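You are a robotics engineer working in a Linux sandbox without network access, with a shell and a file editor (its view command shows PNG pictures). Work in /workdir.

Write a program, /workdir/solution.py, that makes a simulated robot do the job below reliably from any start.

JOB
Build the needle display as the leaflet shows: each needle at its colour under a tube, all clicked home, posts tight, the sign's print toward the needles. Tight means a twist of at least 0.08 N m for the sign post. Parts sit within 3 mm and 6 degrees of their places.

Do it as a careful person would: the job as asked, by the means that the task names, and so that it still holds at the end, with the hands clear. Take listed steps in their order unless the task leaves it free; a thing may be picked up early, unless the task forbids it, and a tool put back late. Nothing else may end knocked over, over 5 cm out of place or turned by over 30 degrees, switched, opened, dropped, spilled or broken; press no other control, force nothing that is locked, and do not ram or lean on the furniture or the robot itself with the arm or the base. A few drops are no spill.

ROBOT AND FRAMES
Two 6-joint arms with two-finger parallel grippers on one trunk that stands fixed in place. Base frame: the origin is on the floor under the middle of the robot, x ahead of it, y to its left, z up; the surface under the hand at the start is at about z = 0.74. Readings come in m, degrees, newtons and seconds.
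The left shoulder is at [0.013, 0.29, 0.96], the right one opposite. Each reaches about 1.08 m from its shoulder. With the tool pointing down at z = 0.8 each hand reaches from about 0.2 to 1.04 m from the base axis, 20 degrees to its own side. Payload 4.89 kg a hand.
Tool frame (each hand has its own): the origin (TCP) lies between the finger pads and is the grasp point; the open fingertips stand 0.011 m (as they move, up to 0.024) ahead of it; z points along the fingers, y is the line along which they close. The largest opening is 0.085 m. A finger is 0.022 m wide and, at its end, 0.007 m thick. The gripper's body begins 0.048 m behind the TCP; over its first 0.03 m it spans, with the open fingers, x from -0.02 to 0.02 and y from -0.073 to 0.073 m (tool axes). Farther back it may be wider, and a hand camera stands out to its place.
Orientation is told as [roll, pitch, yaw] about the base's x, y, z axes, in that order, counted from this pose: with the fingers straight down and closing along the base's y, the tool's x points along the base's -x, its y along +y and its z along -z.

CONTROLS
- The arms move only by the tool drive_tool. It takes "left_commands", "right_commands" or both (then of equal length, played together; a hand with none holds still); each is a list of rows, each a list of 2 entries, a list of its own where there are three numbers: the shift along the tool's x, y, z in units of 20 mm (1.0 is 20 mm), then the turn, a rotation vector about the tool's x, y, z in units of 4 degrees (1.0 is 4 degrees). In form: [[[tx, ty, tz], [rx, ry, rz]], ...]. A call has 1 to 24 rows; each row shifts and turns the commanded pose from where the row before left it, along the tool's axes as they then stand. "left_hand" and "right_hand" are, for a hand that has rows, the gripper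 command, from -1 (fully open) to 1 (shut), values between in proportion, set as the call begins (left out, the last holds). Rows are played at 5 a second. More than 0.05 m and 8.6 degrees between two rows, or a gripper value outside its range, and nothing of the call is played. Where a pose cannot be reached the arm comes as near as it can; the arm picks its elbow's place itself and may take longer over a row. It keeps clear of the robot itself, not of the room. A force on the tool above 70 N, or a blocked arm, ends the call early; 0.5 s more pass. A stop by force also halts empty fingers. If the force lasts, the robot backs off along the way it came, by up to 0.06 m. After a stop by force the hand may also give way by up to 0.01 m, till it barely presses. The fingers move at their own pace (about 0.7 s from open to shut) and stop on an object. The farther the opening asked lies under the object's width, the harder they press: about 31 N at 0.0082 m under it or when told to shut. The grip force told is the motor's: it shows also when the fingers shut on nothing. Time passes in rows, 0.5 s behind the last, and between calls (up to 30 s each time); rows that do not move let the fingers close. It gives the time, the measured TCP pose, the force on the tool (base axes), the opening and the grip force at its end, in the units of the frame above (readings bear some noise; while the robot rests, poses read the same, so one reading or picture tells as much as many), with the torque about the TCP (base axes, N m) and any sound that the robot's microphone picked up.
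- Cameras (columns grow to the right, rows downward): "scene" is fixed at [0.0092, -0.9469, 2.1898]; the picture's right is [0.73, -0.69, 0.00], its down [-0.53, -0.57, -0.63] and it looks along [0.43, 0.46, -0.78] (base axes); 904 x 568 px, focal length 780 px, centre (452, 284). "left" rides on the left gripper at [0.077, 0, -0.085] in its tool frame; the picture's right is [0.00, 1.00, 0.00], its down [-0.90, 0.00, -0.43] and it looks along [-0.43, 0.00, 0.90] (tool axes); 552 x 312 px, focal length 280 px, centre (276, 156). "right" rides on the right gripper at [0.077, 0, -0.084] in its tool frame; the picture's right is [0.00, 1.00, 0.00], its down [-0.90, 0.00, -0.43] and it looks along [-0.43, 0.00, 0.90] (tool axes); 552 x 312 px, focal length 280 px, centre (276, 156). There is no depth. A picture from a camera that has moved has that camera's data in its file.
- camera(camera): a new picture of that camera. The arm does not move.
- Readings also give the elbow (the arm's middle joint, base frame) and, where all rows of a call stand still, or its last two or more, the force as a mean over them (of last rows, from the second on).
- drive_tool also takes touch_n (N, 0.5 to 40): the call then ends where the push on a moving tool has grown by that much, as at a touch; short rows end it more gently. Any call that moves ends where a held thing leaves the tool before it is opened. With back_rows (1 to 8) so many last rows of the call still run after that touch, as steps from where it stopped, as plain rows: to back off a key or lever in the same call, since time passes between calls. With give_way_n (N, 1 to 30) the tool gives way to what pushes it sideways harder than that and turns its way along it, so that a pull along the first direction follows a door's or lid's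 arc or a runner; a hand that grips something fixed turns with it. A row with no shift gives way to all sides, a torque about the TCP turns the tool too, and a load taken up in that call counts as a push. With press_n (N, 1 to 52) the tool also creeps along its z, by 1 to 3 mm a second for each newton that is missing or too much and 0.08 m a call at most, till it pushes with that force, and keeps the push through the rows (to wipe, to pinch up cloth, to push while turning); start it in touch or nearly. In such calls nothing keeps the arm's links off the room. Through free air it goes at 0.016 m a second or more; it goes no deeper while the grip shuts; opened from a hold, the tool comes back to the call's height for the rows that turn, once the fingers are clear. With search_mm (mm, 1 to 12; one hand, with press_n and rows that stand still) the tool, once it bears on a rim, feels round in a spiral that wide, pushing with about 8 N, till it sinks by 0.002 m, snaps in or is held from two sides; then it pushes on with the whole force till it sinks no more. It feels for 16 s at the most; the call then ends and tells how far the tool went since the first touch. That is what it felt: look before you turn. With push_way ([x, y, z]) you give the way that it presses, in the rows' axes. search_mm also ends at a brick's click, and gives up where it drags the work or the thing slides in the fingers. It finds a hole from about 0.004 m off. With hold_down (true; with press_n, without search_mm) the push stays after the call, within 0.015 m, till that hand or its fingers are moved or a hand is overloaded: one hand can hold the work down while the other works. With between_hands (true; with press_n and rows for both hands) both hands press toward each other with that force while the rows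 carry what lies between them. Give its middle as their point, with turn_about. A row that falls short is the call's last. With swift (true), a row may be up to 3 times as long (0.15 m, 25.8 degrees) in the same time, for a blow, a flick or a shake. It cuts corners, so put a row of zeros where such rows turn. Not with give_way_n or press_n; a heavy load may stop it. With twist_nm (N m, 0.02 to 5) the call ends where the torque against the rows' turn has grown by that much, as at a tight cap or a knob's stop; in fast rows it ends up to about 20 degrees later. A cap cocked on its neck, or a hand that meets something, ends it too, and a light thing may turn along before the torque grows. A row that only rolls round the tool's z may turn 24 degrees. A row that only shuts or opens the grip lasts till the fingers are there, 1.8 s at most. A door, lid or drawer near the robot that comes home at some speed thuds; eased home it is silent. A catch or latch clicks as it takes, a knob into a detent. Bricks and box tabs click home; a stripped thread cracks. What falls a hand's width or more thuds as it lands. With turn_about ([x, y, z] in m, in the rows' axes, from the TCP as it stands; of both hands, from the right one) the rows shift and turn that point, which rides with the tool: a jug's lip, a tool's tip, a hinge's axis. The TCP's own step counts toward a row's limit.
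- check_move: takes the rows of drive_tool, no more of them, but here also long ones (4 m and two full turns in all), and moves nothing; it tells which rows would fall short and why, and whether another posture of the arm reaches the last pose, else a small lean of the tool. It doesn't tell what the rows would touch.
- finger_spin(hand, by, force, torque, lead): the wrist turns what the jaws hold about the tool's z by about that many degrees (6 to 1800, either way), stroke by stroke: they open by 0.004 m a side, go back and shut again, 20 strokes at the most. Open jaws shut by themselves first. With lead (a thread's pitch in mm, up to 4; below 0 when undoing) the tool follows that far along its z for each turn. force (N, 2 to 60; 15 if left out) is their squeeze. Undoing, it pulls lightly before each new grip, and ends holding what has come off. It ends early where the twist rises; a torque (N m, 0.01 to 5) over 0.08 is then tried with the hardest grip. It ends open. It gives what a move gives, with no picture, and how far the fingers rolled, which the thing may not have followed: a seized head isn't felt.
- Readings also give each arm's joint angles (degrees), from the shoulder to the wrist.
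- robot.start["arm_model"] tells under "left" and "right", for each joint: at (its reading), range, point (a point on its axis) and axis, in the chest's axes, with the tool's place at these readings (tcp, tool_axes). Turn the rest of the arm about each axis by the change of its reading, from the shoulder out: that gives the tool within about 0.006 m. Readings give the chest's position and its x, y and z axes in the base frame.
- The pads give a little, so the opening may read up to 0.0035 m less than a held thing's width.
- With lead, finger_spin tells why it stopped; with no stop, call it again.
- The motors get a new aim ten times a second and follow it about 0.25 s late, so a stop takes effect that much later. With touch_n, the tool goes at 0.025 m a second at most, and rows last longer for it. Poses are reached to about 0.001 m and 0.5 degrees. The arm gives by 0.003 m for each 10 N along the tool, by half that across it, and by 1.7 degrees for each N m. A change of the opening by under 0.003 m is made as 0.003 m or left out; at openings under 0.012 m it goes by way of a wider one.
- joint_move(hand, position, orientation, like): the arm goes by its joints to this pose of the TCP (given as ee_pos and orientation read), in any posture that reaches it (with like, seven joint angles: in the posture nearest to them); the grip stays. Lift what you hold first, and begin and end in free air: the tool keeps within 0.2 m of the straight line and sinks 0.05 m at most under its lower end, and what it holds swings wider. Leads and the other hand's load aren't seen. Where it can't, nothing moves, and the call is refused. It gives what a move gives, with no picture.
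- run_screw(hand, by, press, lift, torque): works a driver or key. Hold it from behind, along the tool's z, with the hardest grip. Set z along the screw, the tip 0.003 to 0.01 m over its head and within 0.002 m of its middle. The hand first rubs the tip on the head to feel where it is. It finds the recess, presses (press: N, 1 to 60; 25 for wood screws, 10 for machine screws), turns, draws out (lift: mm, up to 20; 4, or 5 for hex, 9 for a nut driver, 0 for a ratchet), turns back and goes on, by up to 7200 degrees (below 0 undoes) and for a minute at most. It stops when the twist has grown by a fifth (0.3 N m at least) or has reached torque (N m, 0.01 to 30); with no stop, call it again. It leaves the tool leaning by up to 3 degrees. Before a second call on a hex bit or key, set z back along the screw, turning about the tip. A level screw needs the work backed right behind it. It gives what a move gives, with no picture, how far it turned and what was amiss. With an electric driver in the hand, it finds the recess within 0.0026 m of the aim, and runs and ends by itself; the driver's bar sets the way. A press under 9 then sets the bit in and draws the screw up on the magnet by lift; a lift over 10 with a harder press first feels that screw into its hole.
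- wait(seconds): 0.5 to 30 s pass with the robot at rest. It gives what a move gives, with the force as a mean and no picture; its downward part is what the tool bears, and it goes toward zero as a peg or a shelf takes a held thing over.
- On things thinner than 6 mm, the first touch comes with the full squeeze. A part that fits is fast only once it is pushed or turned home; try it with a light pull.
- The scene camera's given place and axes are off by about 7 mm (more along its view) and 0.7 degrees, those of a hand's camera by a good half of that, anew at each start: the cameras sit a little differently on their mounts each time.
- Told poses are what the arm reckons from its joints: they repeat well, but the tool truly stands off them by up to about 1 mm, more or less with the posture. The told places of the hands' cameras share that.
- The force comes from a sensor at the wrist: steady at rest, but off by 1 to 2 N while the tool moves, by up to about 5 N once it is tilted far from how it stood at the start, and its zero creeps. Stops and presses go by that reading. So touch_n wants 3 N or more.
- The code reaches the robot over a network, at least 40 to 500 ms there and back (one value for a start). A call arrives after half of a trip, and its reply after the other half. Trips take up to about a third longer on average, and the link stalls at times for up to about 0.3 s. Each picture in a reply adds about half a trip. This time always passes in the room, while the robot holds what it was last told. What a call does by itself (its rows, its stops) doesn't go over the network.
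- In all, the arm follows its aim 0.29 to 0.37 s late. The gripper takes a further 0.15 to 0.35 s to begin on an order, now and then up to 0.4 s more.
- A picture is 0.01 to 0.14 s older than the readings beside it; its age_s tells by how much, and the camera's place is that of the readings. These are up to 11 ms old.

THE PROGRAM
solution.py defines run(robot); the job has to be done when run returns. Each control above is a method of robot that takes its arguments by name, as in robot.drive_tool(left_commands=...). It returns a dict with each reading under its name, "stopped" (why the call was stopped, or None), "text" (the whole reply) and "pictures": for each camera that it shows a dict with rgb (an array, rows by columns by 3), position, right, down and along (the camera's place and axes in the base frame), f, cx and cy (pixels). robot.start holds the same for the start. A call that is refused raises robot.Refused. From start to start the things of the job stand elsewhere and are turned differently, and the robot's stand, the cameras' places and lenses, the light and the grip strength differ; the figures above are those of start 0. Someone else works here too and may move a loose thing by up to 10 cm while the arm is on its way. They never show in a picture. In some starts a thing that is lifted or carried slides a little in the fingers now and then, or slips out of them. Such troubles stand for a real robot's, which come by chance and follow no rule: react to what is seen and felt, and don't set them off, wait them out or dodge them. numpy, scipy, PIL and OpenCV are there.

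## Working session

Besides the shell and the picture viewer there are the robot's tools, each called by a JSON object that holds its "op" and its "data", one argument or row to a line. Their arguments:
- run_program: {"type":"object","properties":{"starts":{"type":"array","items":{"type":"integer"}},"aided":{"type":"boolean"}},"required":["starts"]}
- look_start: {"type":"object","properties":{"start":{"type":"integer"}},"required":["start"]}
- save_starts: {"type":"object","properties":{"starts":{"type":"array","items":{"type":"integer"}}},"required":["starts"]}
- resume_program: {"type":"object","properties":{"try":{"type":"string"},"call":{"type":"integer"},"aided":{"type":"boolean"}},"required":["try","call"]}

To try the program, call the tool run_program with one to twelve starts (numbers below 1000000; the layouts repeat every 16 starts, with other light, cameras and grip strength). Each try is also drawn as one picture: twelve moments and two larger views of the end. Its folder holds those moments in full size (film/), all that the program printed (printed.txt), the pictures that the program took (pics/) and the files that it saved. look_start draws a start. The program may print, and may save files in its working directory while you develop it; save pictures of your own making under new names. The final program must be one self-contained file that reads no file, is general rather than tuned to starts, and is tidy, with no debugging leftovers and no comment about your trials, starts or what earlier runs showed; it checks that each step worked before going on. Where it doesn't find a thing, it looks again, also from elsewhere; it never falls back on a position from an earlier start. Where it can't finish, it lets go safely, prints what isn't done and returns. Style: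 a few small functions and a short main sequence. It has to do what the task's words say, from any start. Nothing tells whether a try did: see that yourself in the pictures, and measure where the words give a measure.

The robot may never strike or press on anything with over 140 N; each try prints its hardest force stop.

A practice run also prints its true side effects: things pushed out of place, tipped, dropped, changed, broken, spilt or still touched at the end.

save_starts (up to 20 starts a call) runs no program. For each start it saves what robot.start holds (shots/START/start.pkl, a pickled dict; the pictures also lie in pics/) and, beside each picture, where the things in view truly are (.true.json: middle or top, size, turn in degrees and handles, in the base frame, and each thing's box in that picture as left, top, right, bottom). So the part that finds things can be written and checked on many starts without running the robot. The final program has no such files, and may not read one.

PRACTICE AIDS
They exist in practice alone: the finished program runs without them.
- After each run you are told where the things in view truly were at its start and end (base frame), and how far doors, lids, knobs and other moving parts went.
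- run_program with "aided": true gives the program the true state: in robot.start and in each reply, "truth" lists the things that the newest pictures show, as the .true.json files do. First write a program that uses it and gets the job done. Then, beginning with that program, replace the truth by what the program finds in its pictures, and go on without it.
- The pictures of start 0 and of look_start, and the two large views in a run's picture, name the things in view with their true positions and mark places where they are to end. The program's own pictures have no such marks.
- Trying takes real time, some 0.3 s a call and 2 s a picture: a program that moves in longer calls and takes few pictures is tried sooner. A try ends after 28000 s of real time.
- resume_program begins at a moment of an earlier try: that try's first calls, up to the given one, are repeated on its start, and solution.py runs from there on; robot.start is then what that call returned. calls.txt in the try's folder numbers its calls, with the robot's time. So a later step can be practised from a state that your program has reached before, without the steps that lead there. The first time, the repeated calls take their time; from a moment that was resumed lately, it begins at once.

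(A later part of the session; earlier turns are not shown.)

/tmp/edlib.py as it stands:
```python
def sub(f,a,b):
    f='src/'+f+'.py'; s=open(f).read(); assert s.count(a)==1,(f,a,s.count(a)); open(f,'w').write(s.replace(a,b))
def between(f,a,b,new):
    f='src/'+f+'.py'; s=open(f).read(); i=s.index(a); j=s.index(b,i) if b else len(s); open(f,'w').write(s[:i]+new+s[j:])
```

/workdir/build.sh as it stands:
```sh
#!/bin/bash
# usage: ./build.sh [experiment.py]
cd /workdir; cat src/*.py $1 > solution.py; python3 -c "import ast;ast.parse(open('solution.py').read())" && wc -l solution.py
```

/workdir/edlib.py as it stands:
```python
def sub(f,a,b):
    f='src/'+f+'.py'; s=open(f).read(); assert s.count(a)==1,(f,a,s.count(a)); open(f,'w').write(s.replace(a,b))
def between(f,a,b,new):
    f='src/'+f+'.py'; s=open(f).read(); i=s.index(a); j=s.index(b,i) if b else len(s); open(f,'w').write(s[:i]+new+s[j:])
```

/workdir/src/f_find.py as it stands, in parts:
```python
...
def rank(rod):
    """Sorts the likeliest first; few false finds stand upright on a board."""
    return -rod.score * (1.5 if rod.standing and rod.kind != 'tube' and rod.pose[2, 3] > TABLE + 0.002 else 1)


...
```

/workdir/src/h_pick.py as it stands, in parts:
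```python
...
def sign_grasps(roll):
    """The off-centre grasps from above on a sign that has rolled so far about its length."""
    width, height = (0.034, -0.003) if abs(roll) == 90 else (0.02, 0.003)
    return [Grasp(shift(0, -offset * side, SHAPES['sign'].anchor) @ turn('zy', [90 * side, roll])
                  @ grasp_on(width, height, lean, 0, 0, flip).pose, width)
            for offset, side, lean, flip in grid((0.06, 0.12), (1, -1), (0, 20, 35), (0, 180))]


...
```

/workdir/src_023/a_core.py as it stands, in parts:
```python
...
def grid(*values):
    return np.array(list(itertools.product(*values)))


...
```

```bash
cd /workdir; cat src/i_job.py; cat exp/debug.py exp/e10.py
```

```text
# ---------------------------------------------------------------- picking up and putting down

def feel_to(arm, pose, force=4):
    """Moves slowly until something is touched; gives the distance that was left."""
    for _ in range(2):
        if not arm.move(pose, 0.005, touch_n=force) or apart(arm.pose, pose)[0] < 0.014:
            break
    return apart(arm.pose, pose)[0]


def find_base(bench, arm, seat):
    """Measures the base's place anew from the labels by a seat."""
    for distance, heading in ((0.2, 0), (0.3, 30), (0.36, -30)):
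        point = apply(bench.base, [0.01, np.clip(seat[1, 3], -0.09, 0.09), 0])
        view = look_at(bench, arm, point, distance, heading, 10)
        labels = find_labels(view)
        if len(labels) > 3:
            bench.base = rough_base(view, labels)
            return
    raise Trouble('the base is not where it was')


def look_closely(bench, plan):
    """Fits the part's pose to a view from the side and to one from over the grasp; tells if the plan still holds."""
    arm, part, before, tool = plan.arm, plan.part, plan.part.pose, plan.part.pose @ plan.grasp.pose
    across = (part.pose if part.rolls else tool)[:3, 1]
    heading = (np.degrees(np.arctan2(across[1], across[0])) + 90) % 180 - 90
    middle = apply(part.pose, part.shape.length / 2 * UP)
    views = [look_at(bench, arm, middle, 0.28 if part.kind == 'sign' else 0.2, heading, 20)]
    travel(bench, arm, backed(tool, HANDLING[part.kind].rise), plan.grasp.width + WIDE)
    views.append(arm.look())
    fitted = fit_sign(part, views, bench.released) if part.kind == 'sign' else fit_rod(part, views)
    if fitted.clarity < (1 if part.rolls else 0.65) or scores(part.shape, [part.pose], views[1:])[0] < 0.08:
        raise Trouble('a part is not where it was')
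    return (near(before, part.pose, 0.012, 12)
            and access(arm, part.pose, part.kind, plan.grasp, WIDE, bench.things(part)) > min(0, plan.merit) - 0.002)


def reach_down(bench, arm, tool, rise):
    """Lowers the fingers straight down to a pose, feeling for anything in their way."""
    bench.tried.append(tool)
    arm.settle(backed(tool, rise))
    if feel_to(arm, tool) > 0.003:
        raise Trouble('the fingers met something on their way down')


def way_up(bench, arm, tool, rise):
    """The way up from a grasp. A part from near the table's edge is first drawn inwards, low over the table."""
    inwards = bench.base[0, 3] - 0.02 - tool[0, 3]
    for share, height in grid((1, 0.7, 0.4), (0.025, 0.045)) if inwards > 0.02 else []:
        low, far = raised(tool, height), shift(share * inwards, 0, 0) @ tool
        way = [low] + line(low, raised(far, height), 0.02) + line(raised(far, height), raised(far, rise), 0.02)
        if room(arm, [arm.joints(pose) for pose in way], arm.opening, bench.things(), arm.held) > 0.006:
            return way
    return [raised(tool, 0.03), raised(tool, rise)]


def take_hold(arm, part, grasp):
    """Shuts the fingers on a part, which centres it between them."""
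    held = Thing(part.kind, inverse(arm.pose) @ part.pose)
    held.pose[1, 3] = inverse(grasp.pose)[1, 3]
    arm.grip(0)
    if abs(arm.opening - grasp.width) > 0.004:
        raise Trouble('the fingers did not get hold of a part')
    arm.held, arm.source = held, part.pose


def pick_up(bench, plan):
    arm, part = plan.arm, plan.part
    tool, rise = part.pose @ plan.grasp.pose, HANDLING[part.kind].rise
    reach_down(bench, arm, tool, rise)
    take_hold(arm, part, plan.grasp)
    bench.loose.remove(part)
    if part.kind in COLOURS and part.standing:
        bench.pegs.append(Thing('peg', part.pose))
    arm.drive([raised(tool, z) for z in (0.003, 0.008, 0.016)] + way_up(bench, arm, tool, rise))


def let_go(arm):
    """Opens the fingers a little and leaves upwards."""
    rise = HANDLING[arm.held.kind].rise
    arm.part_gone()
    arm.grip(arm.opening + NARROW)
    arm.move(backed(arm.pose, rise), 0.015)


def set_down(bench, arm, goal):
    tool, kind = goal @ inverse(arm.held.pose), arm.held.kind
    travel(bench, arm, raised(tool, HANDLING[kind].rise))
    arm.settle(raised(tool, HANDLING[kind].rise))
    feel_to(arm, raised(tool, -0.008), 3)
    bench.loose.append(Thing(kind, goal))
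    let_go(arm)


def lay_down(bench, plan, _):
    pick_up(bench, plan)
    set_down(bench, plan.arm, plan.goal)


def hand_over(bench, plan, _):
    """Stands a fallen sign up: the other arm takes it by its top edge and sets it down."""
    giver, taker = plan.arm, bench.other(plan.arm)
    pick_up(bench, plan)
    travel(bench, giver, plan.goal @ inverse(giver.held.pose))
    sign = Thing('sign', giver.pose @ giver.held.pose)
    _, grasp = best((taker.joints(sign.pose @ grasp.pose, -6) is not None, grasp)
                    for grasp in seating_grasps(Thing('sign', np.eye(4))))
    tool = sign.pose @ grasp.pose
    if not go(bench, taker, tool @ shift(0, 0, -0.07), 0.045) or feel_to(taker, tool) > 0.003:
        raise Trouble('the second hand does not get to the sign')
    take_hold(taker, sign, grasp)
    giver.held, taker.source = None, bench.base @ shift(-0.1, 0, TABLE - BASE_TOP)
    giver.grip(0.06)
    giver.move(giver.pose @ shift(0, 0, -0.07), 0.015)
    put_aside(bench, taker)


def put_aside(bench, arm):
    """Sets what an arm holds down on bare table, upright or lying as the part and the grasp allow."""
    part, grasp, things = arm.held, Grasp(inverse(arm.held.pose), arm.opening), bench.things()
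    for standing in {'post': [False], 'sign': [True]}.get(part.kind, [True, False]):
        for pose, angle in itertools.product(resting_places(bench, arm, part.kind, standing), part.spins):
            if access(arm, raised(pose, 0.008), part.kind, spun(grasp, angle), NARROW, things) > 0.002:
                return set_down(bench, arm, pose @ turn('z', angle))
    set_down(bench, arm, arm.source)


# ---------------------------------------------------------------- seating

def search(arm, force, width):
    """Bears the held part down lightly and feels round for the way in; tells if it sank."""
    return arm.drive([arm.pose] * 3, press_n=force, search_mm=width, push_way=list(arm.pose[:3, :3].T @ -UP))


def height_over(arm, tool):
    return arm.pose[2, 3] - tool[2, 3]


def click_home(arm, tool):
    """Pushes a needle or a tube into its seat, where the tool has this pose; tells if it clicked."""
    unloaded, arm.clicked = arm.force, False
    feel_to(arm, raised(tool, -0.006))
    for force, width in ((20, 0), (20, 3), (22, 0), (24, 5), (26, 0))[int(height_over(arm, tool) > 0.0035):]:
        if arm.clicked or height_over(arm, tool) > 0.024:
            break
        if width:
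            search(arm, force, width)
        else:
            arm.move(raised(arm.pose, -0.006 - YIELD * force), 0.0015, touch_n=force)
        arm.relax(unloaded)
    return arm.clicked


def find_hole(arm, tool):
    """Touches the base beside a hole with the post, then dips it in ever farther round; tells if it went in."""
    unloaded, beside = arm.force, shift(0.008, 0, 0) @ tool
    arm.settle(raised(beside, 0.03))
    top = feel_to(arm, raised(beside, -0.008)) - 0.008
    for count, k in enumerate([*range(10), *range(20), *range(10), *range(50)]):
        spot = shift(apply(turn('z', 137.5 * count), [0.0007 * np.sqrt(k + 0.3 * (count > 0)), 0, top])) @ tool
        arm.move(raised(arm.pose, 0.004))
        arm.settle(raised(spot, 0.004))
        feel_to(arm, raised(spot, -0.011))
        if height_over(arm, spot) < -0.003:
            arm.relax(unloaded)
            return True
        top += np.clip(height_over(arm, spot), -0.0003, 0.0003)
    return False


def slip_on(arm, tool):
    """Lowers the sign onto the posts' pins; tells if it went all the way."""
    unloaded = arm.force
    for _ in range(2):
        feel_to(arm, raised(tool, -0.006))
    for width in (3, 5, 7):
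        if 0.005 < height_over(arm, tool) < 0.024:
            search(arm, 10, width)
            arm.relax(unloaded)
    return abs(height_over(arm, tool)) < 0.005


def hover(bench, arm, goal):
    """Carries the held part to right over its seat; gives the tool's pose for it to be home."""
    tool = bench.base @ goal @ inverse(arm.held.pose)
    travel(bench, arm, raised(tool, HANDLING[arm.held.kind].rise))
    arm.settle(raised(tool, HANDLING[arm.held.kind].rise))
    return tool


def insert(bench, plan, name):
    """Picks a part up and puts it into the seat of this name."""
    arm, kind = plan.arm, plan.part.kind
    pick_up(bench, plan)
    tool, view = hover(bench, arm, plan.goal), arm.look()
    labels = find_labels(view)
    if labels and not labels_in_place(view, labels.items(), bench.base, 0.005):
        find_base(bench, arm, plan.goal)
        tool = hover(bench, arm, plan.goal)
    seat = {'post': find_hole, 'sign': slip_on}.get(kind, click_home)
    if not seat(arm, tool):
        arm.move(raised(tool, HANDLING[kind].rise), 0.005)
        raise Trouble('the %s did not go into its seat' % name)
    let_go(arm)
    if seat is click_home and not arm.clicked:
        raise Trouble('the %s popped out again' % name)
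    bench.fitted[name] = SEATS[name]


def fill(bench, names):
    """Fills these seats, shifting parts first where they lie awkwardly."""
    for _ in range(5 * len(names) + 3):
        if not bench.lacking(names):
            return
        plan, name = choose(bench, bench.lacking(names))
        if plan.action is insert:
            find_base(bench, plan.arm, plan.goal)
        if look_closely(bench, plan):
            plan.action(bench, plan, name)
    raise Trouble('the parts do not stay where they are seen')


# ---------------------------------------------------------------- tightening

PITCH, TWIST, POST_WIDTH = 0.001, 0.15, 0.016


def stroke(post, lean, start, sweep):
    """The tool poses of one clockwise stroke on a post."""
    grasp = grasp_on(POST_WIDTH, 0.08, lean, 0.01 * np.sin(np.radians(lean)))
    return [post @ shift(0, 0, -PITCH * angle / 360) @ spun(grasp, start - angle).pose
            for angle in range(0, sweep + 1, 8)]


def best_stroke(bench, arm, post):
    """The most upright and longest stroke that the arm has reach and room for."""
    things = [thing for thing in bench.things() if not near(thing.pose, post, 0.001, 1)]
    for lean, sweep, start in itertools.product((0, 10, 20, 30), (192, 120), range(-180, 180, 15)):
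        way = stroke(post, lean, start, sweep)
        postures = [arm.joints(pose) for pose in way + [raised(way[0], HANDLING['post'].rise)]]
        if room(arm, postures, POST_WIDTH + WIDE, things) > 0.004 and np.abs(np.diff(postures[:-1], axis=0)).max() < 20:
            return way
    raise Trouble('there is no room to turn a post')


def tighten(bench, name):
    """Screws a post in, stroke by stroke, until it resists from the start of a stroke too."""
    seat, rise = SEATS[name][1], HANDLING['post'].rise
    arm = bench.arms_for(apply(bench.base, seat[:3, 3]))[0]
    find_base(bench, arm, seat)
    way, resisted = best_stroke(bench, arm, bench.base @ seat), False
    travel(bench, arm, raised(way[0], rise), POST_WIDTH + WIDE)
    reach_down(bench, arm, way[0], rise)
    for _ in range(24):
        arm.grip(0)
        if abs(arm.opening - POST_WIDTH) > 0.003:
            del bench.fitted[name]
            raise Trouble('the %s is not in its hole' % name)
        resisted, resisted_before = arm.drive(way[1:], twist_nm=TWIST), resisted
        reached = np.argmin([apart(arm.pose, pose)[1] for pose in way])
        drift = (arm.pose - way[reached])[:3, 3] * [0.5, 0.5, 0]
        way = [shift(drift) @ pose for pose in way]
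        arm.grip(POST_WIDTH + WIDE)
        if resisted and resisted_before and reached < 5:
            bench.tight.add(name)
            arm.move(raised(arm.pose, rise), 0.015)
            return
        arm.drive(way[reached:0:-2] + way[:1], swift=True)
    raise Trouble('the %s does not get tight' % name)


# ---------------------------------------------------------------- the job

STAGES = [list(SEATS)[:7], list(SEATS)[7:14], ['left post'], ['right post'], ['sign']]
SURVEY_HEADINGS = [[0], [0], [0, -150], [35], [-35, 150], [0], [20, -150]]      # by the setbacks in a row


def inspect(bench):
    """Looks the display over; a seat that turns out to be empty counts as not filled."""
    arm = max(bench.arms, key=lambda arm: arm.pose[0, 3])
    views = [look_at(bench, arm, apply(bench.base, [0.02, 0, 0.04]), 0.3, heading, 35) for heading in (-15, 15)]
    bench.base = best_base(views)
    shown = {name: Thing(kind, bench.base @ seat) for name, (kind, seat) in bench.fitted.items()
             if kind != 'post' and kind + ' tube' not in bench.fitted}
    for name, part in shown.items():
        backwards = name == 'sign' and lettering(part, -1, views) < 0
        if backwards or scores(part.shape, [part.pose], views, 0.002)[0] < 0.2:
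            del bench.fitted[name]
    if bench.lacking(shown):
        raise Trouble('not in place: ' + ', '.join(bench.lacking(shown)))


def build(bench):
    """Does what is left of the leaflet's steps, and takes the hands away."""
    for names in STAGES:
        fill(bench, names)
        if names[0].endswith('post'):
            if names[0] not in bench.tight:
                tighten(bench, names[0])
        elif 'sign' in names or 'sign' not in bench.released:       # a fallen sign may hide the other parts
            inspect(bench)
    for arm in bench.arms:
        park(bench, arm)


def free_hand(bench, arm):
    """Leaves a hand empty and well above the table."""
    if not arm.held:
        arm.grip(arm.opening + NARROW)
    arm.move(raised(arm.pose, max(0, TABLE + 0.16 - arm.pose[2, 3])), 0.015)
    if arm.held:
        put_aside(bench, arm)


def worked(robot, step, *arguments):
    try:
        step(*arguments)
    except (Trouble, ValueError, robot.Refused) as trouble:
        print('Setback: %s.' % trouble)
        return False
    return True


def run(robot):
    bench, setbacks, most = Bench(robot), 0, 0
    while setbacks < len(SURVEY_HEADINGS):
        if worked(robot, survey, bench, SURVEY_HEADINGS[setbacks]) and worked(robot, build, bench):
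            return
        for arm in bench.arms:
            worked(robot, free_hand, bench, arm)
        setbacks = 1 if len(bench.fitted) > most else setbacks + 1
        most = max(most, len(bench.fitted))
    loose_posts = [name + ' tight' for name in ('left post', 'right post') if name not in bench.tight]
    print('Not done:', ', '.join(bench.lacking() + loose_posts) or 'the last check')


# ======== DEBUG (not in the final file)
import pickle, time, re
LOG=open('log.txt','w'); SHOTS=[]; STATE={'n':0}
def say(*a): print(*a,file=LOG,flush=True)
def r_(v,k=1000,d=1): return str(np.round(np.asarray(v,float)*k,d).tolist()).replace(' ','')
class Spy:
    def __init__(self,robot): self.r=robot; self.start=robot.start; self.Refused=robot.Refused
    def drive_tool(self,**k):
        STATE['n']+=1; STATE['reply']=r=self.r.drive_tool(**k); return r
    def camera(self,**k):
        STATE['n']+=1; STATE['shot']=r=self.r.camera(**k); return r
_drive=Arm.drive
def drive(self,poses,opening=None,**o):
    try: return _drive(self,poses,opening,**o)
    finally:
        r=STATE['reply']; extra=[l for l in r['text'].split('\n') if not l.startswith(('left','right','chest','t:','stopped'))]
        st=(r['stopped'] or '').split(';')[0].replace('stopped in ','').replace('the force on the tool changed by as much as was asked','TOUCH').replace('it sank and bears again, or is held from two sides','SANK')
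        if o and 'swift' not in o or st or extra or opening is not None and len(poses)==1:
            say('   #%d'%STATE['n'],self.side[0],'t%.0f'%r['t'],{k:v for k,v in o.items() if k!='push_way'} or ('grip',opening),'off',r_(self.pose[:3,3]-poses[-1][:3,3]),'%.1fdeg'%apart(self.pose,poses[-1])[1],'F',r_(self.force,1),'T',r_(r[self.side+'_wrist_torque'],1,2),'gap %.1f'%(self.opening*1000),re.sub(r' \(\w+ hand\)','',st),*[e.replace('tool went since the first touch','went') for e in extra])
Arm.drive=drive
_look=Arm.look
def look(self):
    v=_look(self); shot=STATE['shot']; p=shot['pictures'][self.side]; STATE['truth']=shot.get('truth') or []
    SHOTS.append(dict(n=STATE['n'],side=self.side,picture={k:p[k] for k in ('rgb','position','right','down','along','f','cx','cy')},pose=self.pose,opening=self.opening,truth=STATE['truth'],err=self.camera_error,grey=self.grey,held=self.held and (self.held.kind,self.held.pose),things=[(t.kind,t.pose,t.shape.pieces) for t in STATE['bench'].things()]))
    if self.held: say('  held',vs_truth(self.held.kind,self.pose@self.held.pose))
    return v
Arm.look=look
def vs_truth(kind,pose):
    c=apply(pose,SHAPES[kind].length/2*UP); T=[t for t in STATE.get('truth',[]) if {'post':'sign post','sign':'header'}.get(kind,kind) in t['name']]
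    if not T: return '(no truth)'
    t=min(T,key=lambda t:np.linalg.norm(c-t['centre']))
    return 'err %s tilt %.0f/%s'%(r_(c-t['centre'],d=0).replace('.0',''),np.degrees(np.arccos(np.clip(pose[2,2],-1,1))),t['tilt']) if np.linalg.norm(c-t['centre'])<.03 else '(no truth)'
def wrap(name,before=None,after=None):
    f=globals()[name]
    def g(*a,**k):
        m=before and before(*a,**k)
        try: r=f(*a,**k)
        except Trouble as e: say('  !! #%d'%STATE['n'],name,e); raise
        if after: after(r,m,*a,**k)
        return r
    g.__name__=name; globals()[name]=g
_init=Bench.__init__
def init(self,robot): _init(self,robot); STATE['bench']=self
Bench.__init__=init
def tilt_(T): return np.degrees(np.arccos(np.clip(-T[2,2],-1,1)))
def chosen(r,m,b,names):
    p,name=r
    say('#%d'%STATE['n'],'choose',name.replace(' ','_'),p.arm.side,p.action.__name__,'from',r_(p.part.anchor,d=0),'stand' if p.part.standing else 'lie','lean %.0f w %.0f merit %.1f'%(tilt_(p.grasp.pose),1000*p.grasp.width,1000*p.merit))
wrap('survey',after=lambda r,m,b,*a:say('#%d survey'%STATE['n'],' '.join('%s%.0f'%(t.kind[:2],100*t.score)+('' if t.standing or t.kind=='tube' else '_'+r_(t.anchor,d=0).replace('.0','')) for t in b.loose),r_(b.base[:2,3])))
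wrap('choose',after=chosen)
wrap('look_closely',lambda b,p:p.part.pose,lambda r,m,b,p:say('  close %.2f'%p.part.score,'moved',r_(p.part.pose[:3,3]-m[:3,3]),'%.1fdeg'%apart(m,p.part.pose)[1],vs_truth(p.part.kind,p.part.pose),'' if r else 'REPLAN'))
wrap('find_base',lambda b,a,s:b.base,lambda r,m,b,a,s:say('  base moved',r_((inverse(m)@b.base)[:2,3]),'yaw %.2f'%np.degrees(np.arctan2(b.base[1,0],b.base[0,0]))))
for _n in ('click_home','find_hole','slip_on'): wrap(_n,after=lambda r,m,a,tool:say('  home' if r else '  !! NOT HOME',r_(a.pose[:3,3]-tool[:3,3])))
wrap('best_stroke',after=lambda w,m,*a:say('  stroke lean %.0f rows %d'%(tilt_(w[0]),len(w))))
wrap('inspect',after=lambda r,m,b:say('  inspected'))
for _n in ('pick_up','lay_down','travel','tighten','look_at','insert','put_aside','fill','hand_over','park','free_hand'): wrap(_n)
_run=run
def run(robot):
    try: _run(Spy(robot))
    finally:
        pickle.dump(SHOTS,open('shots.pkl','wb')); import resource; print('cpu %.0f rss %d'%(time.process_time(),resource.getrusage(resource.RUSAGE_SELF).ru_maxrss//1024))

# practice only: opens the fingers on the way, to exercise the recovery
_go=go; DROPS=[]
def go(bench,arm,goal,opening=None):
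    if 'rng' not in STATE: STATE['rng']=np.random.default_rng(int(abs(arm.robot.start['left_ee_pos'][0])*1e4)+int(arm.robot.start['pictures']['left']['rgb'].sum()))
    rng=STATE['rng']
    if arm.held:
        kind=arm.held.kind; cls='needle' if kind in COLOURS else kind
        if DROPS.count(cls)<{'needle':2,'tube':2}.get(cls,1) and rng.random()<{'needle':.22,'tube':.12,'post':.3,'sign':.6}[cls]:
            way=route(arm,goal,arm.opening,bench.things())
            if way:
                arm.drive(way[:max(1,int(len(way)*rng.uniform(0,1)))]); DROPS.append(cls)
                say('  !! #%d'%STATE['n'],'go DROP_%s_at_%s'%(kind,r_((arm.pose@arm.held.pose)[:3,3],d=0)))
                arm.held=None; arm.grip(arm.opening+.008); arm.grip(0)
                raise Trouble('dropped on purpose')
    return _go(bench,arm,goal,opening)
```

```bash
cd /workdir; export OMP_NUM_THREADS=1; python3 - <<'E'
from edlib import *
sub('h_pick',"grid((0.06, 0.12), (1, -1), (0, 20, 35), (0, 180))","grid((0.06, 0.12, 0.155), (1, -1), (0, 20, 35), (0, 180))")
sub('i_job',"except (Trouble, ValueError, robot.Refused) as trouble:","except (Trouble, ValueError, IndexError, robot.Refused) as trouble:")
sub('f_find','"""Sorts the likeliest first; few false finds stand upright on a board."""','"""Sorts the likeliest first; what stands upright on a board is hard to mistake, and counts for more."""')
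E
sed -i 's/arm.held=None; arm.grip/arm.part_gone(); arm.grip/' exp/e10.py
./build.sh; cat par.sh; time ./par.sh f1.py 2>&1 | tail -40
```

```text
1511 solution.py
#!/bin/bash
(python3 $1 0 17 18 20 24 25 > /tmp/a.txt 2>&1 &  python3 $1 26 27 29 30 31 > /tmp/b.txt 2>&1; wait); cat /tmp/a.txt /tmp/b.txt
0 40s tu:64 61 60(3) 59 59(3) 57 56 po:78 75 or:61 pu:54 bl:38 gr:54 ye:67 pi:50 wh:64
17 41s tu:73 71 69 67(3) 65 62(3) 52s po:77 70 or:73 pu:51 bl:43 gr:56 ye:74 pi:51 wh:62
18 40s tu:63 62 61 61(3) 59s 57 54 po:75 69 or:65 pu:47 bl:44 gr:49 ye:58 pi:51 wh:53
20 61s tu:67(3) 64(3) 63 62(3) 61(3) 61 52s po:78 77 or:61 pu:47 bl:46 gr:49 ye:58 pi:46 wh:48
24 68s tu:68 67 66 64 63 60 51s po:74 73 or:71 pu:44 bl:39 gr:48 ye:67 pi:50 wh:57
25 71s tu:74 70(3) 68(4) 68(3) 57s 57 56s po:72 63 or:62 pu:52 bl:47 gr:59 ye:61 pi:48 wh:55
26 41s tu:66(3) 64 63(3) 63 61 60(3) 55s po:78 76 or:62 pu:48 bl:49 gr:56 ye:68 pi:52 wh:65
27 44s tu:66 64(3) 62 59(3) 54 53s 51s po:73 72(3) or:61 pu:45 bl:38 gr:48 ye:59 pi:47 wh:50
29 40s tu:69(4) 69(3) 69(3) 65(3) 61s(3) 58(3) 57s(3) po:76(3) 65(3) or:65 pu:46 bl:50 gr:54 ye:61 pi:52 wh:56
30 62s tu:65 63 63 62 58 58 48s po:62 57 or:65 pu:51 bl:52 gr:56 ye:64 pi:48 wh:56
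31 64s tu:64 62(3) 62 60 57 56s 54s po:73 73 or:58 pu:48 bl:37 gr:51 ye:55 pi:51 wh:51
real	5m37.359s
user	9m22.061s
sys	0m3.957s
```

```bash
cd /workdir; cat f1.py; cat brief.py
```

```text
from off import *
G=globals(); load_src(G)
import time,sys,os
exec(os.environ.get('X',''))
for s in map(int,sys.argv[1:]):
    V,T=survey_views(G,s); plan=from_above(V); t0=time.time()
    class Rb: start=pickle.load(open(f'shots/{s%16}/start.pkl','rb'))
    b=Bench(Rb); b.base=best_base(V); b.fixtures=[find_leaflet(plan)]+find_boards(plan,V); b.loose=find_sign(plan,V,{})
    p=[t for t in T if 'sign post' in t['name']]
    if len(p)<2:
        a=np.radians(p[0]['yaw']); c=np.array(p[0]['centre']); T+=[dict(name='sign post',centre=c+k*.06*np.array([np.cos(a),np.sin(a),0])) for k in (1,-1)]
    o=[]
    for k,n in [('tube',7),('post',2)]+[(c,1) for c in COLOURS[::-1]]:
        F=find_parts(b,V,plan,k); b.loose+=F[:n]; w=k[:2]+':'
        for i,r in enumerate(F):
            c=apply(r.pose,[0,0,r.shape.length/2]); d=min((c-t['centre'] for t in T if (k if k!='post' else 'sign post') in t['name']),key=np.linalg.norm)*1000; e=np.linalg.norm(d)
            w+=('|' if i==n else ' ')+'%.0f'%(100*r.score)+('s' if r.standing and k=='tube' else '')+('' if i>=n and e>8 else '(BAD)' if e>8 else '(%.0f)'%e if e>2.5 else '')
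        o.append(w+('MISS' if len(F)<n else ''))
    print(s,'%.0fs'%(time.time()-t0),' '.join(o).replace(': ',':'),flush=True)
    pickle.dump(([(t.kind,t.pose,t.shape.pieces) for t in b.fixtures+b.loose],b.base,(np.abs(plan) < [0.08, 0.08, 0.35]).all(-1)),open(f'view/w{s}.pkl','wb'))
import sys,re
for d in sys.argv[1:]:
    print('==',d); out=[]; last=''
    for l in open(d+'/log.txt'):
        l=l.rstrip()
        m=re.match(r'#(\d+) choose (\w+) (\w+) (\w+) from (\S+) (\w+) lean (\d+) w (\d+) merit (\S+)',l)
        if m:
            nm=m[2].split('_'); out.append('\n#%s %s %s%s%s m%s'%(m[1],nm[0][:2]+nm[-1][0].upper(),m[3][0].upper(),'~w'+m[8]+':' if m[4]=='lay_down' else m[4].upper() if m[4] in('hand_over',) else '|' if m[6]=='stand' else '_',m[7],m[9])); continue
        m=re.search(r'close (\S+) .*?(err (\S+)|no truth)',l)
        if m: out.append('c%s%s%s'%(m[1][1:],m[3] or '','RE' if 'REPLAN' in l else '')); continue
        m=re.search(r'held err (\S+) tilt (\d+)/(\d+)',l)
        if m: out.append('h%s%s'%(m[1],'' if abs(int(m[2])-int(m[3]))<3 else '/%s'%m[3])); continue
        m=re.search(r'base moved \[(\S+),(\S+)\]',l)
        if m and max(abs(float(m[1])),abs(float(m[2])))>2.9: out.append('B[%s,%s]'%(m[1],m[2]))
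        m=re.match(r"\s+#(\d+) \w t\d+ (\{.*?\}) off \[(\S+),(\S+),(\S+)\] (\S+)deg F \[(\S+),(\S+),(\S+)\].*gap (\S+)(.*)",l)
        if m:
            o=eval(m[2]); t=m[11]; c='*' if 'snap' in t else ''
            if 'search_mm' in o: out.append('S%s%s%s'%('' if 'SANK' in t else '?',m[5],c))
            elif 'twist_nm' in o: out.append('T%s'%(re.search(r'row (\d+)',t)[1] if 'row' in t else '.'))
            elif o.get('touch_n',0)>8: out.append('P%s%s'%('' if 'TOUCH' in t else '?',c))
            elif 'TOUCH' in t: out.append('t%s%s'%(m[5],c))
            continue
        m=re.search(r'home (\S+)',l)
        if m: out.append('H'+m[1]); continue
        if '!!' in l:
            w=l.split(None,3)[-1]
            if w!=last: out.append('\n'+l.strip())
            last=w; continue
        if 'survey' in l: out.append('\n'+l); last=''
        if 'stroke' in l: out.append(l.strip())
    print(' '.join(out))
```

```bash
cd /workdir; cp -r src src_031; ./build.sh exp/debug.py; ls runs | tail -5
```

```text
1574 solution.py
026_start88
027_start88
028_start88
029_start88
030_start88
```

{"op": "run_program", "data": {
  "starts": [110,111,112,113,114,115],
  "aided": true
}}

```text
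start 110: the program ran to its end; ended at 2372 s after 896 calls; force stops 0; side effects: none; picture: runs/031_start110/film.png
truly, at the start (base frame, m): header sign middle [0.697, 0.004, 0.757], turned -113.0 degrees; white sample needle middle [0.773, 0.337, 0.779], turned -74.0 degrees; pink sample needle middle [0.725, 0.3, 0.779], turned -74.0 degrees; yellow sample needle middle [0.785, 0.293, 0.779], turned -74.0 degrees; green sample needle middle [0.701, 0.387, 0.779], turned -74.0 degrees; blue sample needle middle [0.737, 0.257, 0.779], turned -74.0 degrees; purple sample needle middle [0.713, 0.343, 0.779], turned -74.0 degrees; orange sample needle middle [0.761, 0.38, 0.779], turned -74.0 degrees; cover tube middle [0.709, -0.206, 0.752], turned 117.0 degrees; cover tube middle [0.689, -0.287, 0.752], turned -93.0 degrees; cover tube middle [0.732, -0.337, 0.789], turned -90.0 degrees; cover tube middle [0.694, -0.374, 0.752], turned 93.0 degrees; cover tube middle [0.776, -0.237, 0.764], turned 165.0 degrees; cover tube middle [0.836, -0.288, 0.752], turned 88.0 degrees; cover tube middle [0.854, -0.385, 0.752], turned 169.0 degrees; sign post middle [0.994, -0.254, 0.805], turned -58.0 degrees
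truly, at the end (base frame, m): header sign middle [0.877, -0.001, 0.876], turned -90.0 degrees; white sample needle middle [0.836, 0.126, 0.799], turned -86.0 degrees; pink sample needle middle [0.835, 0.084, 0.799], turned -85.0 degrees; yellow sample needle middle [0.835, 0.042, 0.799], turned -126.0 degrees; green sample needle middle [0.835, 0.0, 0.799], turned -126.0 degrees; blue sample needle middle [0.835, -0.042, 0.799], turned -139.0 degrees; purple sample needle middle [0.835, -0.084, 0.799], turned -121.0 degrees; orange sample needle middle [0.835, -0.126, 0.799], turned -107.0 degrees; cover tube middle [0.835, -0.042, 0.802], turned 111.0 degrees; cover tube middle [0.835, -0.084, 0.802], turned -90.0 degrees; cover tube middle [0.836, 0.126, 0.802], turned -60.0 degrees; cover tube middle [0.835, -0.126, 0.802], turned -60.0 degrees; cover tube middle [0.835, 0.0, 0.802], turned -89.0 degrees; cover tube middle [0.835, 0.042, 0.802], turned -118.0 degrees; cover tube middle [0.835, 0.084, 0.802], turned -90.0 degrees; sign post middle [0.878, 0.158, 0.815], turned -14.0 degrees
Setback: a part slipped out of the fingers.
Setback: a part slipped out of the fingers.
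Setback: the fingers did not get hold of a part.
cpu 507 rss 510

start 111: the program ran to its end; ended at 1247 s after 531 calls; force stops 0; side effects: none; picture: runs/031_start111/film.png
truly, at the start (base frame, m): header sign middle [0.673, -0.02, 0.757], turned 104.0 degrees; white sample needle middle [0.815, 0.282, 0.779], turned -91.0 degrees; pink sample needle middle [0.759, 0.261, 0.779], turned -91.0 degrees; yellow sample needle middle [0.814, 0.237, 0.779], turned -91.0 degrees; green sample needle middle [0.76, 0.351, 0.779], turned -91.0 degrees; blue sample needle middle [0.758, 0.216, 0.779], turned -91.0 degrees; purple sample needle middle [0.759, 0.306, 0.779], turned -91.0 degrees; orange sample needle middle [0.816, 0.327, 0.779], turned -91.0 degrees; cover tube middle [0.765, -0.196, 0.752], turned 55.0 degrees; cover tube middle [0.621, -0.366, 0.752], turned -115.0 degrees; cover tube middle [0.652, -0.422, 0.752], turned -87.0 degrees; cover tube middle [0.704, -0.487, 0.752], turned 15.0 degrees; cover tube middle [0.788, -0.32, 0.789], turned -90.0 degrees; cover tube middle [0.788, -0.365, 0.789], turned -90.0 degrees; cover tube middle [0.79, -0.439, 0.764], turned 54.0 degrees; sign post middle [0.992, -0.254, 0.805], turned -104.0 degrees
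truly, at the end (base frame, m): header sign middle [0.876, -0.049, 0.876], turned -90.0 degrees; white sample needle middle [0.835, 0.076, 0.799], turned -107.0 degrees; pink sample needle middle [0.835, 0.034, 0.799], turned -107.0 degrees; yellow sample needle middle [0.834, -0.008, 0.799], turned -108.0 degrees; green sample needle middle [0.834, -0.05, 0.799], turned -122.0 degrees; blue sample needle middle [0.834, -0.092, 0.799], turned -126.0 degrees; purple sample needle middle [0.834, -0.134, 0.799], turned 173.0 degrees; orange sample needle middle [0.834, -0.176, 0.799], turned -121.0 degrees; cover tube middle [0.834, -0.092, 0.802], turned -90.0 degrees; cover tube middle [0.834, -0.05, 0.802], turned -121.0 degrees; cover tube middle [0.834, -0.008, 0.802], turned -96.0 degrees; cover tube middle [0.834, -0.134, 0.802], turned -92.0 degrees; cover tube middle [0.835, 0.034, 0.802], turned -30.0 degrees; cover tube middle [0.835, 0.076, 0.802], turned 0.0 degrees; cover tube middle [0.834, -0.176, 0.802], turned -152.0 degrees; sign post middle [0.876, -0.208, 0.815], turned -119.0 degrees
cpu 168 rss 348

start 112: the program ran to its end; ended at 1944 s after 795 calls; force stops 0; side effects: none; picture: runs/031_start112/film.png
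truly, at the start (base frame, m): header sign middle [0.705, -0.053, 0.757], turned -76.0 degrees; white sample needle middle [0.84, 0.243, 0.779], turned -83.0 degrees; pink sample needle middle [0.787, 0.214, 0.779], turned -83.0 degrees; yellow sample needle middle [0.845, 0.198, 0.779], turned -83.0 degrees; green sample needle middle [0.776, 0.304, 0.779], turned -83.0 degrees; blue sample needle middle [0.792, 0.17, 0.779], turned -83.0 degrees; purple sample needle middle [0.781, 0.259, 0.779], turned -83.0 degrees; orange sample needle middle [0.835, 0.288, 0.779], turned -83.0 degrees; cover tube middle [0.677, -0.341, 0.752], turned -166.0 degrees; cover tube middle [0.634, -0.391, 0.752], turned -15.0 degrees; cover tube middle [0.689, -0.477, 0.752], turned 179.0 degrees; cover tube middle [0.663, -0.512, 0.752], turned 179.0 degrees; cover tube middle [0.782, -0.288, 0.752], turned 46.0 degrees; cover tube middle [0.799, -0.387, 0.764], turned 99.0 degrees; cover tube middle [0.796, -0.495, 0.764], turned -120.0 degrees; sign post middle [0.954, -0.354, 0.805], turned -69.0 degrees
truly, at the end (base frame, m): header sign middle [0.88, -0.102, 0.876], turned -90.0 degrees; white sample needle middle [0.836, 0.024, 0.799], turned -96.0 degrees; pink sample needle middle [0.836, -0.018, 0.799], turned -96.0 degrees; yellow sample needle middle [0.837, -0.06, 0.799], turned -128.0 degrees; green sample needle middle [0.837, -0.102, 0.799], turned -27.0 degrees; blue sample needle middle [0.837, -0.144, 0.799], turned -130.0 degrees; purple sample needle middle [0.838, -0.186, 0.799], turned -53.0 degrees; orange sample needle middle [0.838, -0.228, 0.799], turned -106.0 degrees; cover tube middle [0.836, 0.024, 0.802], turned -129.0 degrees; cover tube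 middle [0.836, -0.017, 0.803], turned 99.0 degrees; cover tube middle [0.838, -0.186, 0.802], turned -180.0 degrees; cover tube middle [0.837, -0.144, 0.802], turned -120.0 degrees; cover tube middle [0.838, -0.228, 0.802], turned -103.0 degrees; cover tube middle [0.837, -0.102, 0.802], turned -88.0 degrees; cover tube middle [0.837, -0.06, 0.802], turned -89.0 degrees; sign post middle [0.878, 0.057, 0.815], turned -96.0 degrees
Setback: a part slipped out of the fingers.
Setback: a part slipped out of the fingers.
cpu 480 rss 359

start 113: the program ran to its end; ended at 1841 s after 772 calls; force stops 0; side effects: none; picture: runs/031_start113/film.png
truly, at the start (base frame, m): header sign middle [0.62, -0.054, 0.757], turned 92.0 degrees; white sample needle middle [0.903, 0.409, 0.779], turned -92.0 degrees; pink sample needle middle [0.846, 0.389, 0.779], turned -92.0 degrees; yellow sample needle middle [0.902, 0.364, 0.779], turned -92.0 degrees; green sample needle middle [0.85, 0.479, 0.779], turned -92.0 degrees; blue sample needle middle [0.845, 0.344, 0.779], turned -92.0 degrees; purple sample needle middle [0.848, 0.434, 0.779], turned -92.0 degrees; orange sample needle middle [0.905, 0.454, 0.779], turned -92.0 degrees; cover tube middle [0.695, -0.157, 0.764], turned -112.0 degrees; cover tube middle [0.702, -0.222, 0.789], turned -80.0 degrees; cover tube middle [0.748, -0.322, 0.764], turned 170.0 degrees; cover tube middle [0.754, -0.429, 0.752], turned 158.0 degrees; cover tube middle [0.799, -0.167, 0.759], turned 128.0 degrees; cover tube middle [0.816, -0.218, 0.759], turned 143.0 degrees; cover tube middle [0.793, -0.305, 0.764], turned 164.0 degrees; sign post middle [0.864, -0.171, 0.805], turned -80.0 degrees
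truly, at the end (base frame, m): header sign middle [0.876, 0.05, 0.876], turned -89.0 degrees; white sample needle middle [0.833, 0.176, 0.799], turned -125.0 degrees; pink sample needle middle [0.833, 0.134, 0.799], turned -123.0 degrees; yellow sample needle middle [0.834, 0.092, 0.799], turned -107.0 degrees; green sample needle middle [0.834, 0.05, 0.799], turned -125.0 degrees; blue sample needle middle [0.834, 0.008, 0.799], turned -121.0 degrees; purple sample needle middle [0.835, -0.034, 0.799], turned -169.0 degrees; orange sample needle middle [0.835, -0.076, 0.799], turned -107.0 degrees; cover tube middle [0.835, -0.034, 0.802], turned -89.0 degrees; cover tube middle [0.833, 0.176, 0.802], turned -49.0 degrees; cover tube middle [0.834, 0.008, 0.802], turned -119.0 degrees; cover tube middle [0.833, 0.134, 0.802], turned -135.0 degrees; cover tube middle [0.835, -0.076, 0.802], turned 150.0 degrees; cover tube middle [0.834, 0.092, 0.802], turned -32.0 degrees; cover tube middle [0.834, 0.05, 0.802], turned -103.0 degrees; sign post middle [0.877, -0.108, 0.815], turned -83.0 degrees
Setback: a part slipped out of the fingers.
Setback: the pink tube did not go into its seat.
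cpu 390 rss 350

start 114: the program ran to its end; ended at 1471 s after 635 calls; force stops 0; side effects: none; picture: runs/031_start114/film.png
truly, at the start (base frame, m): header sign middle [0.708, 0.022, 0.757], turned -78.0 degrees; white sample needle middle [0.903, 0.401, 0.779], turned -70.0 degrees; pink sample needle middle [0.859, 0.36, 0.779], turned -70.0 degrees; yellow sample needle middle [0.919, 0.358, 0.779], turned -70.0 degrees; green sample needle middle [0.827, 0.445, 0.779], turned -70.0 degrees; blue sample needle middle [0.874, 0.318, 0.779], turned -70.0 degrees; purple sample needle middle [0.843, 0.402, 0.779], turned -70.0 degrees; orange sample needle middle [0.888, 0.443, 0.779], turned -70.0 degrees; cover tube middle [0.724, -0.164, 0.752], turned 103.0 degrees; cover tube middle [0.721, -0.2, 0.752], turned -61.0 degrees; cover tube middle [0.782, -0.288, 0.789], turned -90.0 degrees; cover tube middle [0.708, -0.319, 0.752], turned -34.0 degrees; cover tube middle [0.836, -0.16, 0.762], turned -14.0 degrees; cover tube middle [0.904, -0.242, 0.761], turned 158.0 degrees; cover tube middle [0.887, -0.289, 0.752], turned 0.0 degrees; sign post middle [0.95, -0.22, 0.805], turned -90.0 degrees
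truly, at the end (base frame, m): header sign middle [0.927, 0.051, 0.876], turned -90.0 degrees; white sample needle middle [0.886, 0.176, 0.799], turned -100.0 degrees; pink sample needle middle [0.886, 0.134, 0.799], turned -85.0 degrees; yellow sample needle middle [0.886, 0.092, 0.799], turned -117.0 degrees; green sample needle middle [0.886, 0.05, 0.799], turned -98.0 degrees; blue sample needle middle [0.886, 0.008, 0.799], turned -123.0 degrees; purple sample needle middle [0.885, -0.034, 0.799], turned -40.0 degrees; orange sample needle middle [0.885, -0.076, 0.799], turned -113.0 degrees; cover tube middle [0.885, -0.034, 0.802], turned 150.0 degrees; cover tube middle [0.886, 0.008, 0.802], turned 79.0 degrees; cover tube middle [0.886, 0.176, 0.802], turned -60.0 degrees; cover tube middle [0.886, 0.134, 0.802], turned 47.0 degrees; cover tube middle [0.886, 0.092, 0.802], turned -110.0 degrees; cover tube middle [0.886, 0.05, 0.802], turned -120.0 degrees; cover tube middle [0.885, -0.076, 0.802], turned 150.0 degrees; sign post middle [0.927, -0.108, 0.815], turned -68.0 degrees
cpu 245 rss 346

start 115: the program ran to its end; ended at 1340 s after 581 calls; force stops 0; side effects: none; picture: runs/031_start115/film.png
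truly, at the start (base frame, m): header sign middle [0.707, -0.057, 0.757], turned -110.0 degrees; white sample needle middle [0.86, 0.27, 0.779], turned -89.0 degrees; pink sample needle middle [0.805, 0.247, 0.779], turned -89.0 degrees; yellow sample needle middle [0.861, 0.225, 0.779], turned -89.0 degrees; green sample needle middle [0.803, 0.337, 0.779], turned -89.0 degrees; blue sample needle middle [0.806, 0.202, 0.779], turned -89.0 degrees; purple sample needle middle [0.804, 0.292, 0.779], turned -89.0 degrees; orange sample needle middle [0.859, 0.315, 0.779], turned -89.0 degrees; cover tube middle [0.63, -0.262, 0.752], turned 112.0 degrees; cover tube middle [0.643, -0.327, 0.752], turned 147.0 degrees; cover tube middle [0.658, -0.391, 0.761], turned 109.0 degrees; cover tube middle [0.717, -0.545, 0.752], turned -136.0 degrees; cover tube middle [0.733, -0.33, 0.764], turned -18.0 degrees; cover tube middle [0.829, -0.406, 0.752], turned 137.0 degrees; cover tube middle [0.763, -0.479, 0.752], turned -86.0 degrees; sign post middle [1.041, -0.214, 0.805], turned -107.0 degrees
truly, at the end (base frame, m): header sign middle [0.879, -0.051, 0.876], turned -90.0 degrees; white sample needle middle [0.836, 0.076, 0.799], turned -103.0 degrees; pink sample needle middle [0.836, 0.034, 0.799], turned -104.0 degrees; yellow sample needle middle [0.836, -0.008, 0.799], turned -122.0 degrees; green sample needle middle [0.836, -0.05, 0.799], turned -118.0 degrees; blue sample needle middle [0.836, -0.092, 0.799], turned -134.0 degrees; purple sample needle middle [0.836, -0.134, 0.799], turned 178.0 degrees; orange sample needle middle [0.836, -0.176, 0.799], turned -119.0 degrees; cover tube middle [0.836, -0.092, 0.802], turned -78.0 degrees; cover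 tube middle [0.836, -0.008, 0.802], turned -29.0 degrees; cover tube middle [0.836, 0.076, 0.802], turned 152.0 degrees; cover tube middle [0.836, -0.05, 0.802], turned 150.0 degrees; cover tube middle [0.836, -0.134, 0.802], turned 164.0 degrees; cover tube middle [0.836, 0.034, 0.802], turned 91.0 degrees; cover tube middle [0.836, -0.176, 0.802], turned -25.0 degrees; sign post middle [0.878, -0.208, 0.815], turned -106.0 degrees
cpu 195 rss 349
```

```bash
cd /workdir; python3 brief.py runs/031_start112 runs/031_start113 | cut -c1-260
```

```text
== runs/031_start112

#53 survey si66 tu64 tu61 tu61 tu60 tu59 tu59 tu56 po79 po76 or62 pu51 bl46 gr53 ye70 pi49 wh67 [814.6,-101.2] 
#53 orN L|25 m6.9 c.61[-1,1,0] h[1,2,-0] t7.3 P* H[-0.2,0.1,0.3] 
#75 puN L|25 m7.0 c.48[0,0,0] h[1,1,-1] t7.0 P* H[0.5,-0.4,-0.1] 
#98 blN L|15 m7.2 c.45[-0,1,0] h[0,1,-0] t11.6 S-5.8* H[-0.8,0.4,-0.2] 
#118 grN L|15 m7.3 c.43[-1,1,0] h[-1,2,0] Ha 
!! #136 insert a part slipped out of the fingers 
#182 survey si77 tu65 tu62 tu62 tu62 tu61 tu60 tu58 po81 po75 gr71_[851,-116,771] ye69 pi54 wh69 [814.4,-101.1] 
#182 yeN L|15 m7.3 c.60[-0,0,0] h[-0,1,-0] t6.6* H[0.0,0.5,0.6] 
#203 piN L|15 m7.4 c.55[-1,1,0] h[0,1,0] t11.6 S-4.3 P* H[-1.2,0.7,-0.2] 
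#224 whN L|15 m7.5 c.53[0,1,0] h[0,1,0] t7.0 P* H[-0.4,0.5,-0.1] 
#245 grN L~w12:115 m-2.9 c.53[-0,1,1] t8.7 
#262 grN L_45 m6.9 c.48[-0,1,0] h[1,1,0] t7.5 P* H[1.4,-0.3,-0.4] 
#286 whT R_52 m2.8 c.60[1,-1,0] h[0,0,2] t13.6 S-7.1* H[-0.7,1.5,0.5] 
#311 piT L_45 m5.9 c.59[0,0,3] h[1,6,1]/11 t13.8 S?-3.7 P* H[0.8,2.6,2.7] 
#336 yeT R~w22:90 m4.6 c.56[1,-1,0] t8.3 
#355 yeT R_45 m7.0 c.63[1,-2,0] h[1,1,2] t13.5 S-7.5* H[-1.0,1.6,0.0] 
#383 grT R~w22:90 m4.5 c.61[1,-2,0] t8.0 
#398 grT R_52 m6.2 c.60[1,-1,0] h[-1,1,-1] t9.6 S-4.4 P* H[-1.3,1.3,-2.0] 
#427 blT R~w22:90 m4.4 c.53[2,-1,0] 
!! #436 pick_up a part slipped out of the fingers 
#480 survey si76 tu64 tu61 tu57 po81 po74 [814.1,-101.1] 
#484 blT R~w75:90 m4.3 c.54[1,-1,0] t8.1 
#502 blT R_45 m6.8 c.60[1,-2,0] h[1,-0,-2] t11.4 S-8.5* H[-1.1,1.5,-3.1] 
#522 puT R~w75:90 m4.4 c.67[3,-2,1] t9.1 
#539 puT R_45 m6.8 c.62[2,-2,0] h[0,-0,-2] t10.3 S-7.1* H[-1.3,0.7,-2.8] 
#562 orT R~w22:115 m3.8 c.60[2,-1,1] t9.3 
#575 orT R_52 m6.3 c.59[1,-1,0] h[-0,1,-2] t10.9 S-7.3* H[-0.7,1.2,-2.4] 
#598 leP R|25 m7.3 c.70[2,-2,-0] h[0,0,2] t14.2 t14.2 t7.9 H[-0.1,0.9,3.1] stroke lean 0 rows 25 T. T. T. T. T. T. T. T20 T3 
#677 riP R|15 m7.5 c.71 t13.0 t10.8 t10.5 t10.3 t6.9 H[0.2,1.0,0.1] stroke lean 0 rows 25 T. T. T. T. T. T. T. T12 T3 
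#768 siS R|10 m7.0 c.78[1,-1,-0] h[0,-1,-0] t6.1 t5.6 H[-0.2,-0.1,-0.4]
== runs/031_start113

#53 survey si65 tu70 tu66 tu64 tu63 tu59 tu57 tu47 po74 po66 or70 pu45 bl37 gr56 ye59 pi54 wh56 [814.5,50.8] 
#53 orN L|15 m7.3 c.50[0,0,0] h[-1,-0,0] t7.2 P* H[-0.6,0.5,-0.0] 
#76 puN L|15 m7.3 c.42[1,-0,0] h[0,-0,-0] t11.8 S-5.8* H[-2.2,-0.1,-0.0] 
#93 blN L|15 m7.4 c.42[1,-0,0] 
!! #106 pick_up a part slipped out of the fingers 
#151 survey si67 tu70 tu66 tu66 tu64 tu63 tu56 tu48 po70 po63 bl38 gr59 ye62 pi51 wh55 [814.2,51.0] 
#151 blN L|35 m6.9 c.44[1,-0,0] h[0,-0,0] t7.2 P* H[0.6,-0.3,0.3] 
#174 grN L|15 m7.5 c.42[0,-0,0] h[0,-0,0] t12.0 S-6.2* H[-2.2,-0.6,-0.2] 
#193 yeN L|15 m7.5 c.53[0,-0,0] h[0,0,-1] t7.2 P* H[-0.2,-0.0,-0.3] 
#213 piN L|15 m7.5 c.41[0,-0,0] h[0,0,-1] t6.9 P* H[-0.5,-0.1,0.0] 
#236 whN L|15 m7.5 c.50[1,-0,0] h[1,0,-0] t11.5 S-6.0* H[-1.0,-0.8,-0.5] 
#260 whT R|25 m7.2 c.42[0,1,0] h[0,-1,0] t11.4 S-6.4* H[-1.4,-1.2,-1.0] 
#281 piT R_45 m6.8 c.58[1,1,0] h[0,-0,-1] t12.1 S-5.2 P S?-0.5 P 
!! NOT HOME [0.6,2.5,1.1] 
!! #308 insert the pink tube did not go into its seat t8.1 
#359 survey si67 tu69 tu66 tu66 tu65 tu63 tu51 po71 po66 [812.1,50.7] 
#363 piT R|15 m7.1 c.40[-0,0,0] h[1,1,-2] t9.8 S?-5.6 P* H[-1.1,-2.1,-3.1] 
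#391 yeT R_52 m6.2 c.57[1,1,1] h[1,-1,-1] t11.5 S-7.4* H[-0.2,-2.0,-1.9] 
#412 grT R~w75:90 m4.6 c.59[2,0,-1] t6.6 
#426 grT R_38 m7.0 c.57[1,1,1] h[1,-2,-1] t10.0 S-4.6 P S0.0 P* H[-0.7,-1.7,-2.1] 
#453 blT R~w75:90 m4.6 c.63[1,-0,0] t8.1 
#469 blT R_45 m6.9 c.57[1,0,0] h[1,-1,1] t13.4 S-7.3* H[-0.3,-2.1,0.1] 
#492 puT R~w22:65 m4.6 c.64[1,1,0] t8.2 
#506 puT R_45 m6.9 c.59[1,0,0] h[1,-0,-1]/6 t10.8 S-8.9* H[-0.6,-2.5,-4.1] 
#528 orT R~w22:90 m4.5 c.58[1,0,1] t9.3 
#548 orT R_45 m7.0 c.58[1,1,1] h[-1,-2,-0] t12.7 S-8.0* H[-2.2,-2.7,-1.3] 
#577 leP R|35 m7.1 c.55 t13.7 t11.1 t10.8 t6.1 H[-0.5,-1.3,0.7] stroke lean 0 rows 25 T. T. T. T. T. T. T. T13 T2 
#661 riP R|15 m7.5 c.52[-0,1,-0] h[1,-0,-0] t12.7 t6.1 H[0.8,-1.6,-0.2] stroke lean 0 rows 25 T. T. T. T. T. T. T. T19 T2 
#736 siS R|25 m6.8 c.66[1,2,-0] h[1,-2,0] t22.7 t22.7 t22.8 t22.8 S-8.4 S-8.0 H[0.2,-3.8,0.4]
```

```bash
cd /workdir; python3 brief.py runs/031_start110 | cut -c1-260 | grep -B3 -A4 '!!'
```

```text
#306 grT R~w22:90 m4.4 c.63[-2,0,0] t8.8 
#325 grT R_45 m6.9 c.60[-1,-1,0] h[0,-1,-2] t5.1 P* H[0.8,-0.2,-2.2] 
#349 blT R~w22:90 m4.4 c.60[-1,-1,0] 
!! #363 travel a part slipped out of the fingers 
#407 survey si79 tu67 tu64 tu62 po67 po54 [811.4,-1.0] 
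#411 blT R_38 m7.0 c.61[-2,-1,0] 
!! #428 pick_up a part slipped out of the fingers 
#513 survey si70 tu65 tu62 tu56 po57 po52 [811.5,-0.8] 
#518 blT R_38 m7.0 c.61[-1,-1,0] h[-0,-1,-2] t8.8 P S?-1.3 P S-0.2 P* H[4.5,0.5,-3.5] 
#550 puT R~w22:90 m3.3 c.64[0,-1,0] t8.0 
#565 puT R_52 m6.9 c.62[-1,-1,0] h[0,-2,-2]/4 t10.2 S-8.6* H[2.7,-0.7,-4.4] 
#586 orT R~w75:90 m4.5 c.66[0,-0,0] t8.5 
#605 orT R_45 m6.9 c.61[-1,-0,0] 
!! #617 pick_up the fingers did not get hold of a part 
#662 survey si79 tu63 po68 po54 [812.4,-1.0] 
#666 orT R~w22:90 m4.2 c.55[-2,-1,0] t8.5 
#688 orT R_38 m7.1 c.60[-2,-0,0] h[-0,-2,-1] t5.4 P* H[0.7,-0.2,-2.4] 
#713 leP R|25 m7.2 c.61[-1,-1,-0] h[-1,-1,-0] t13.0 t5.9 H[-0.0,-0.2,-0.1] stroke lean 0 rows 25 T. T. T. T. T. T. T. T15 T3 
```

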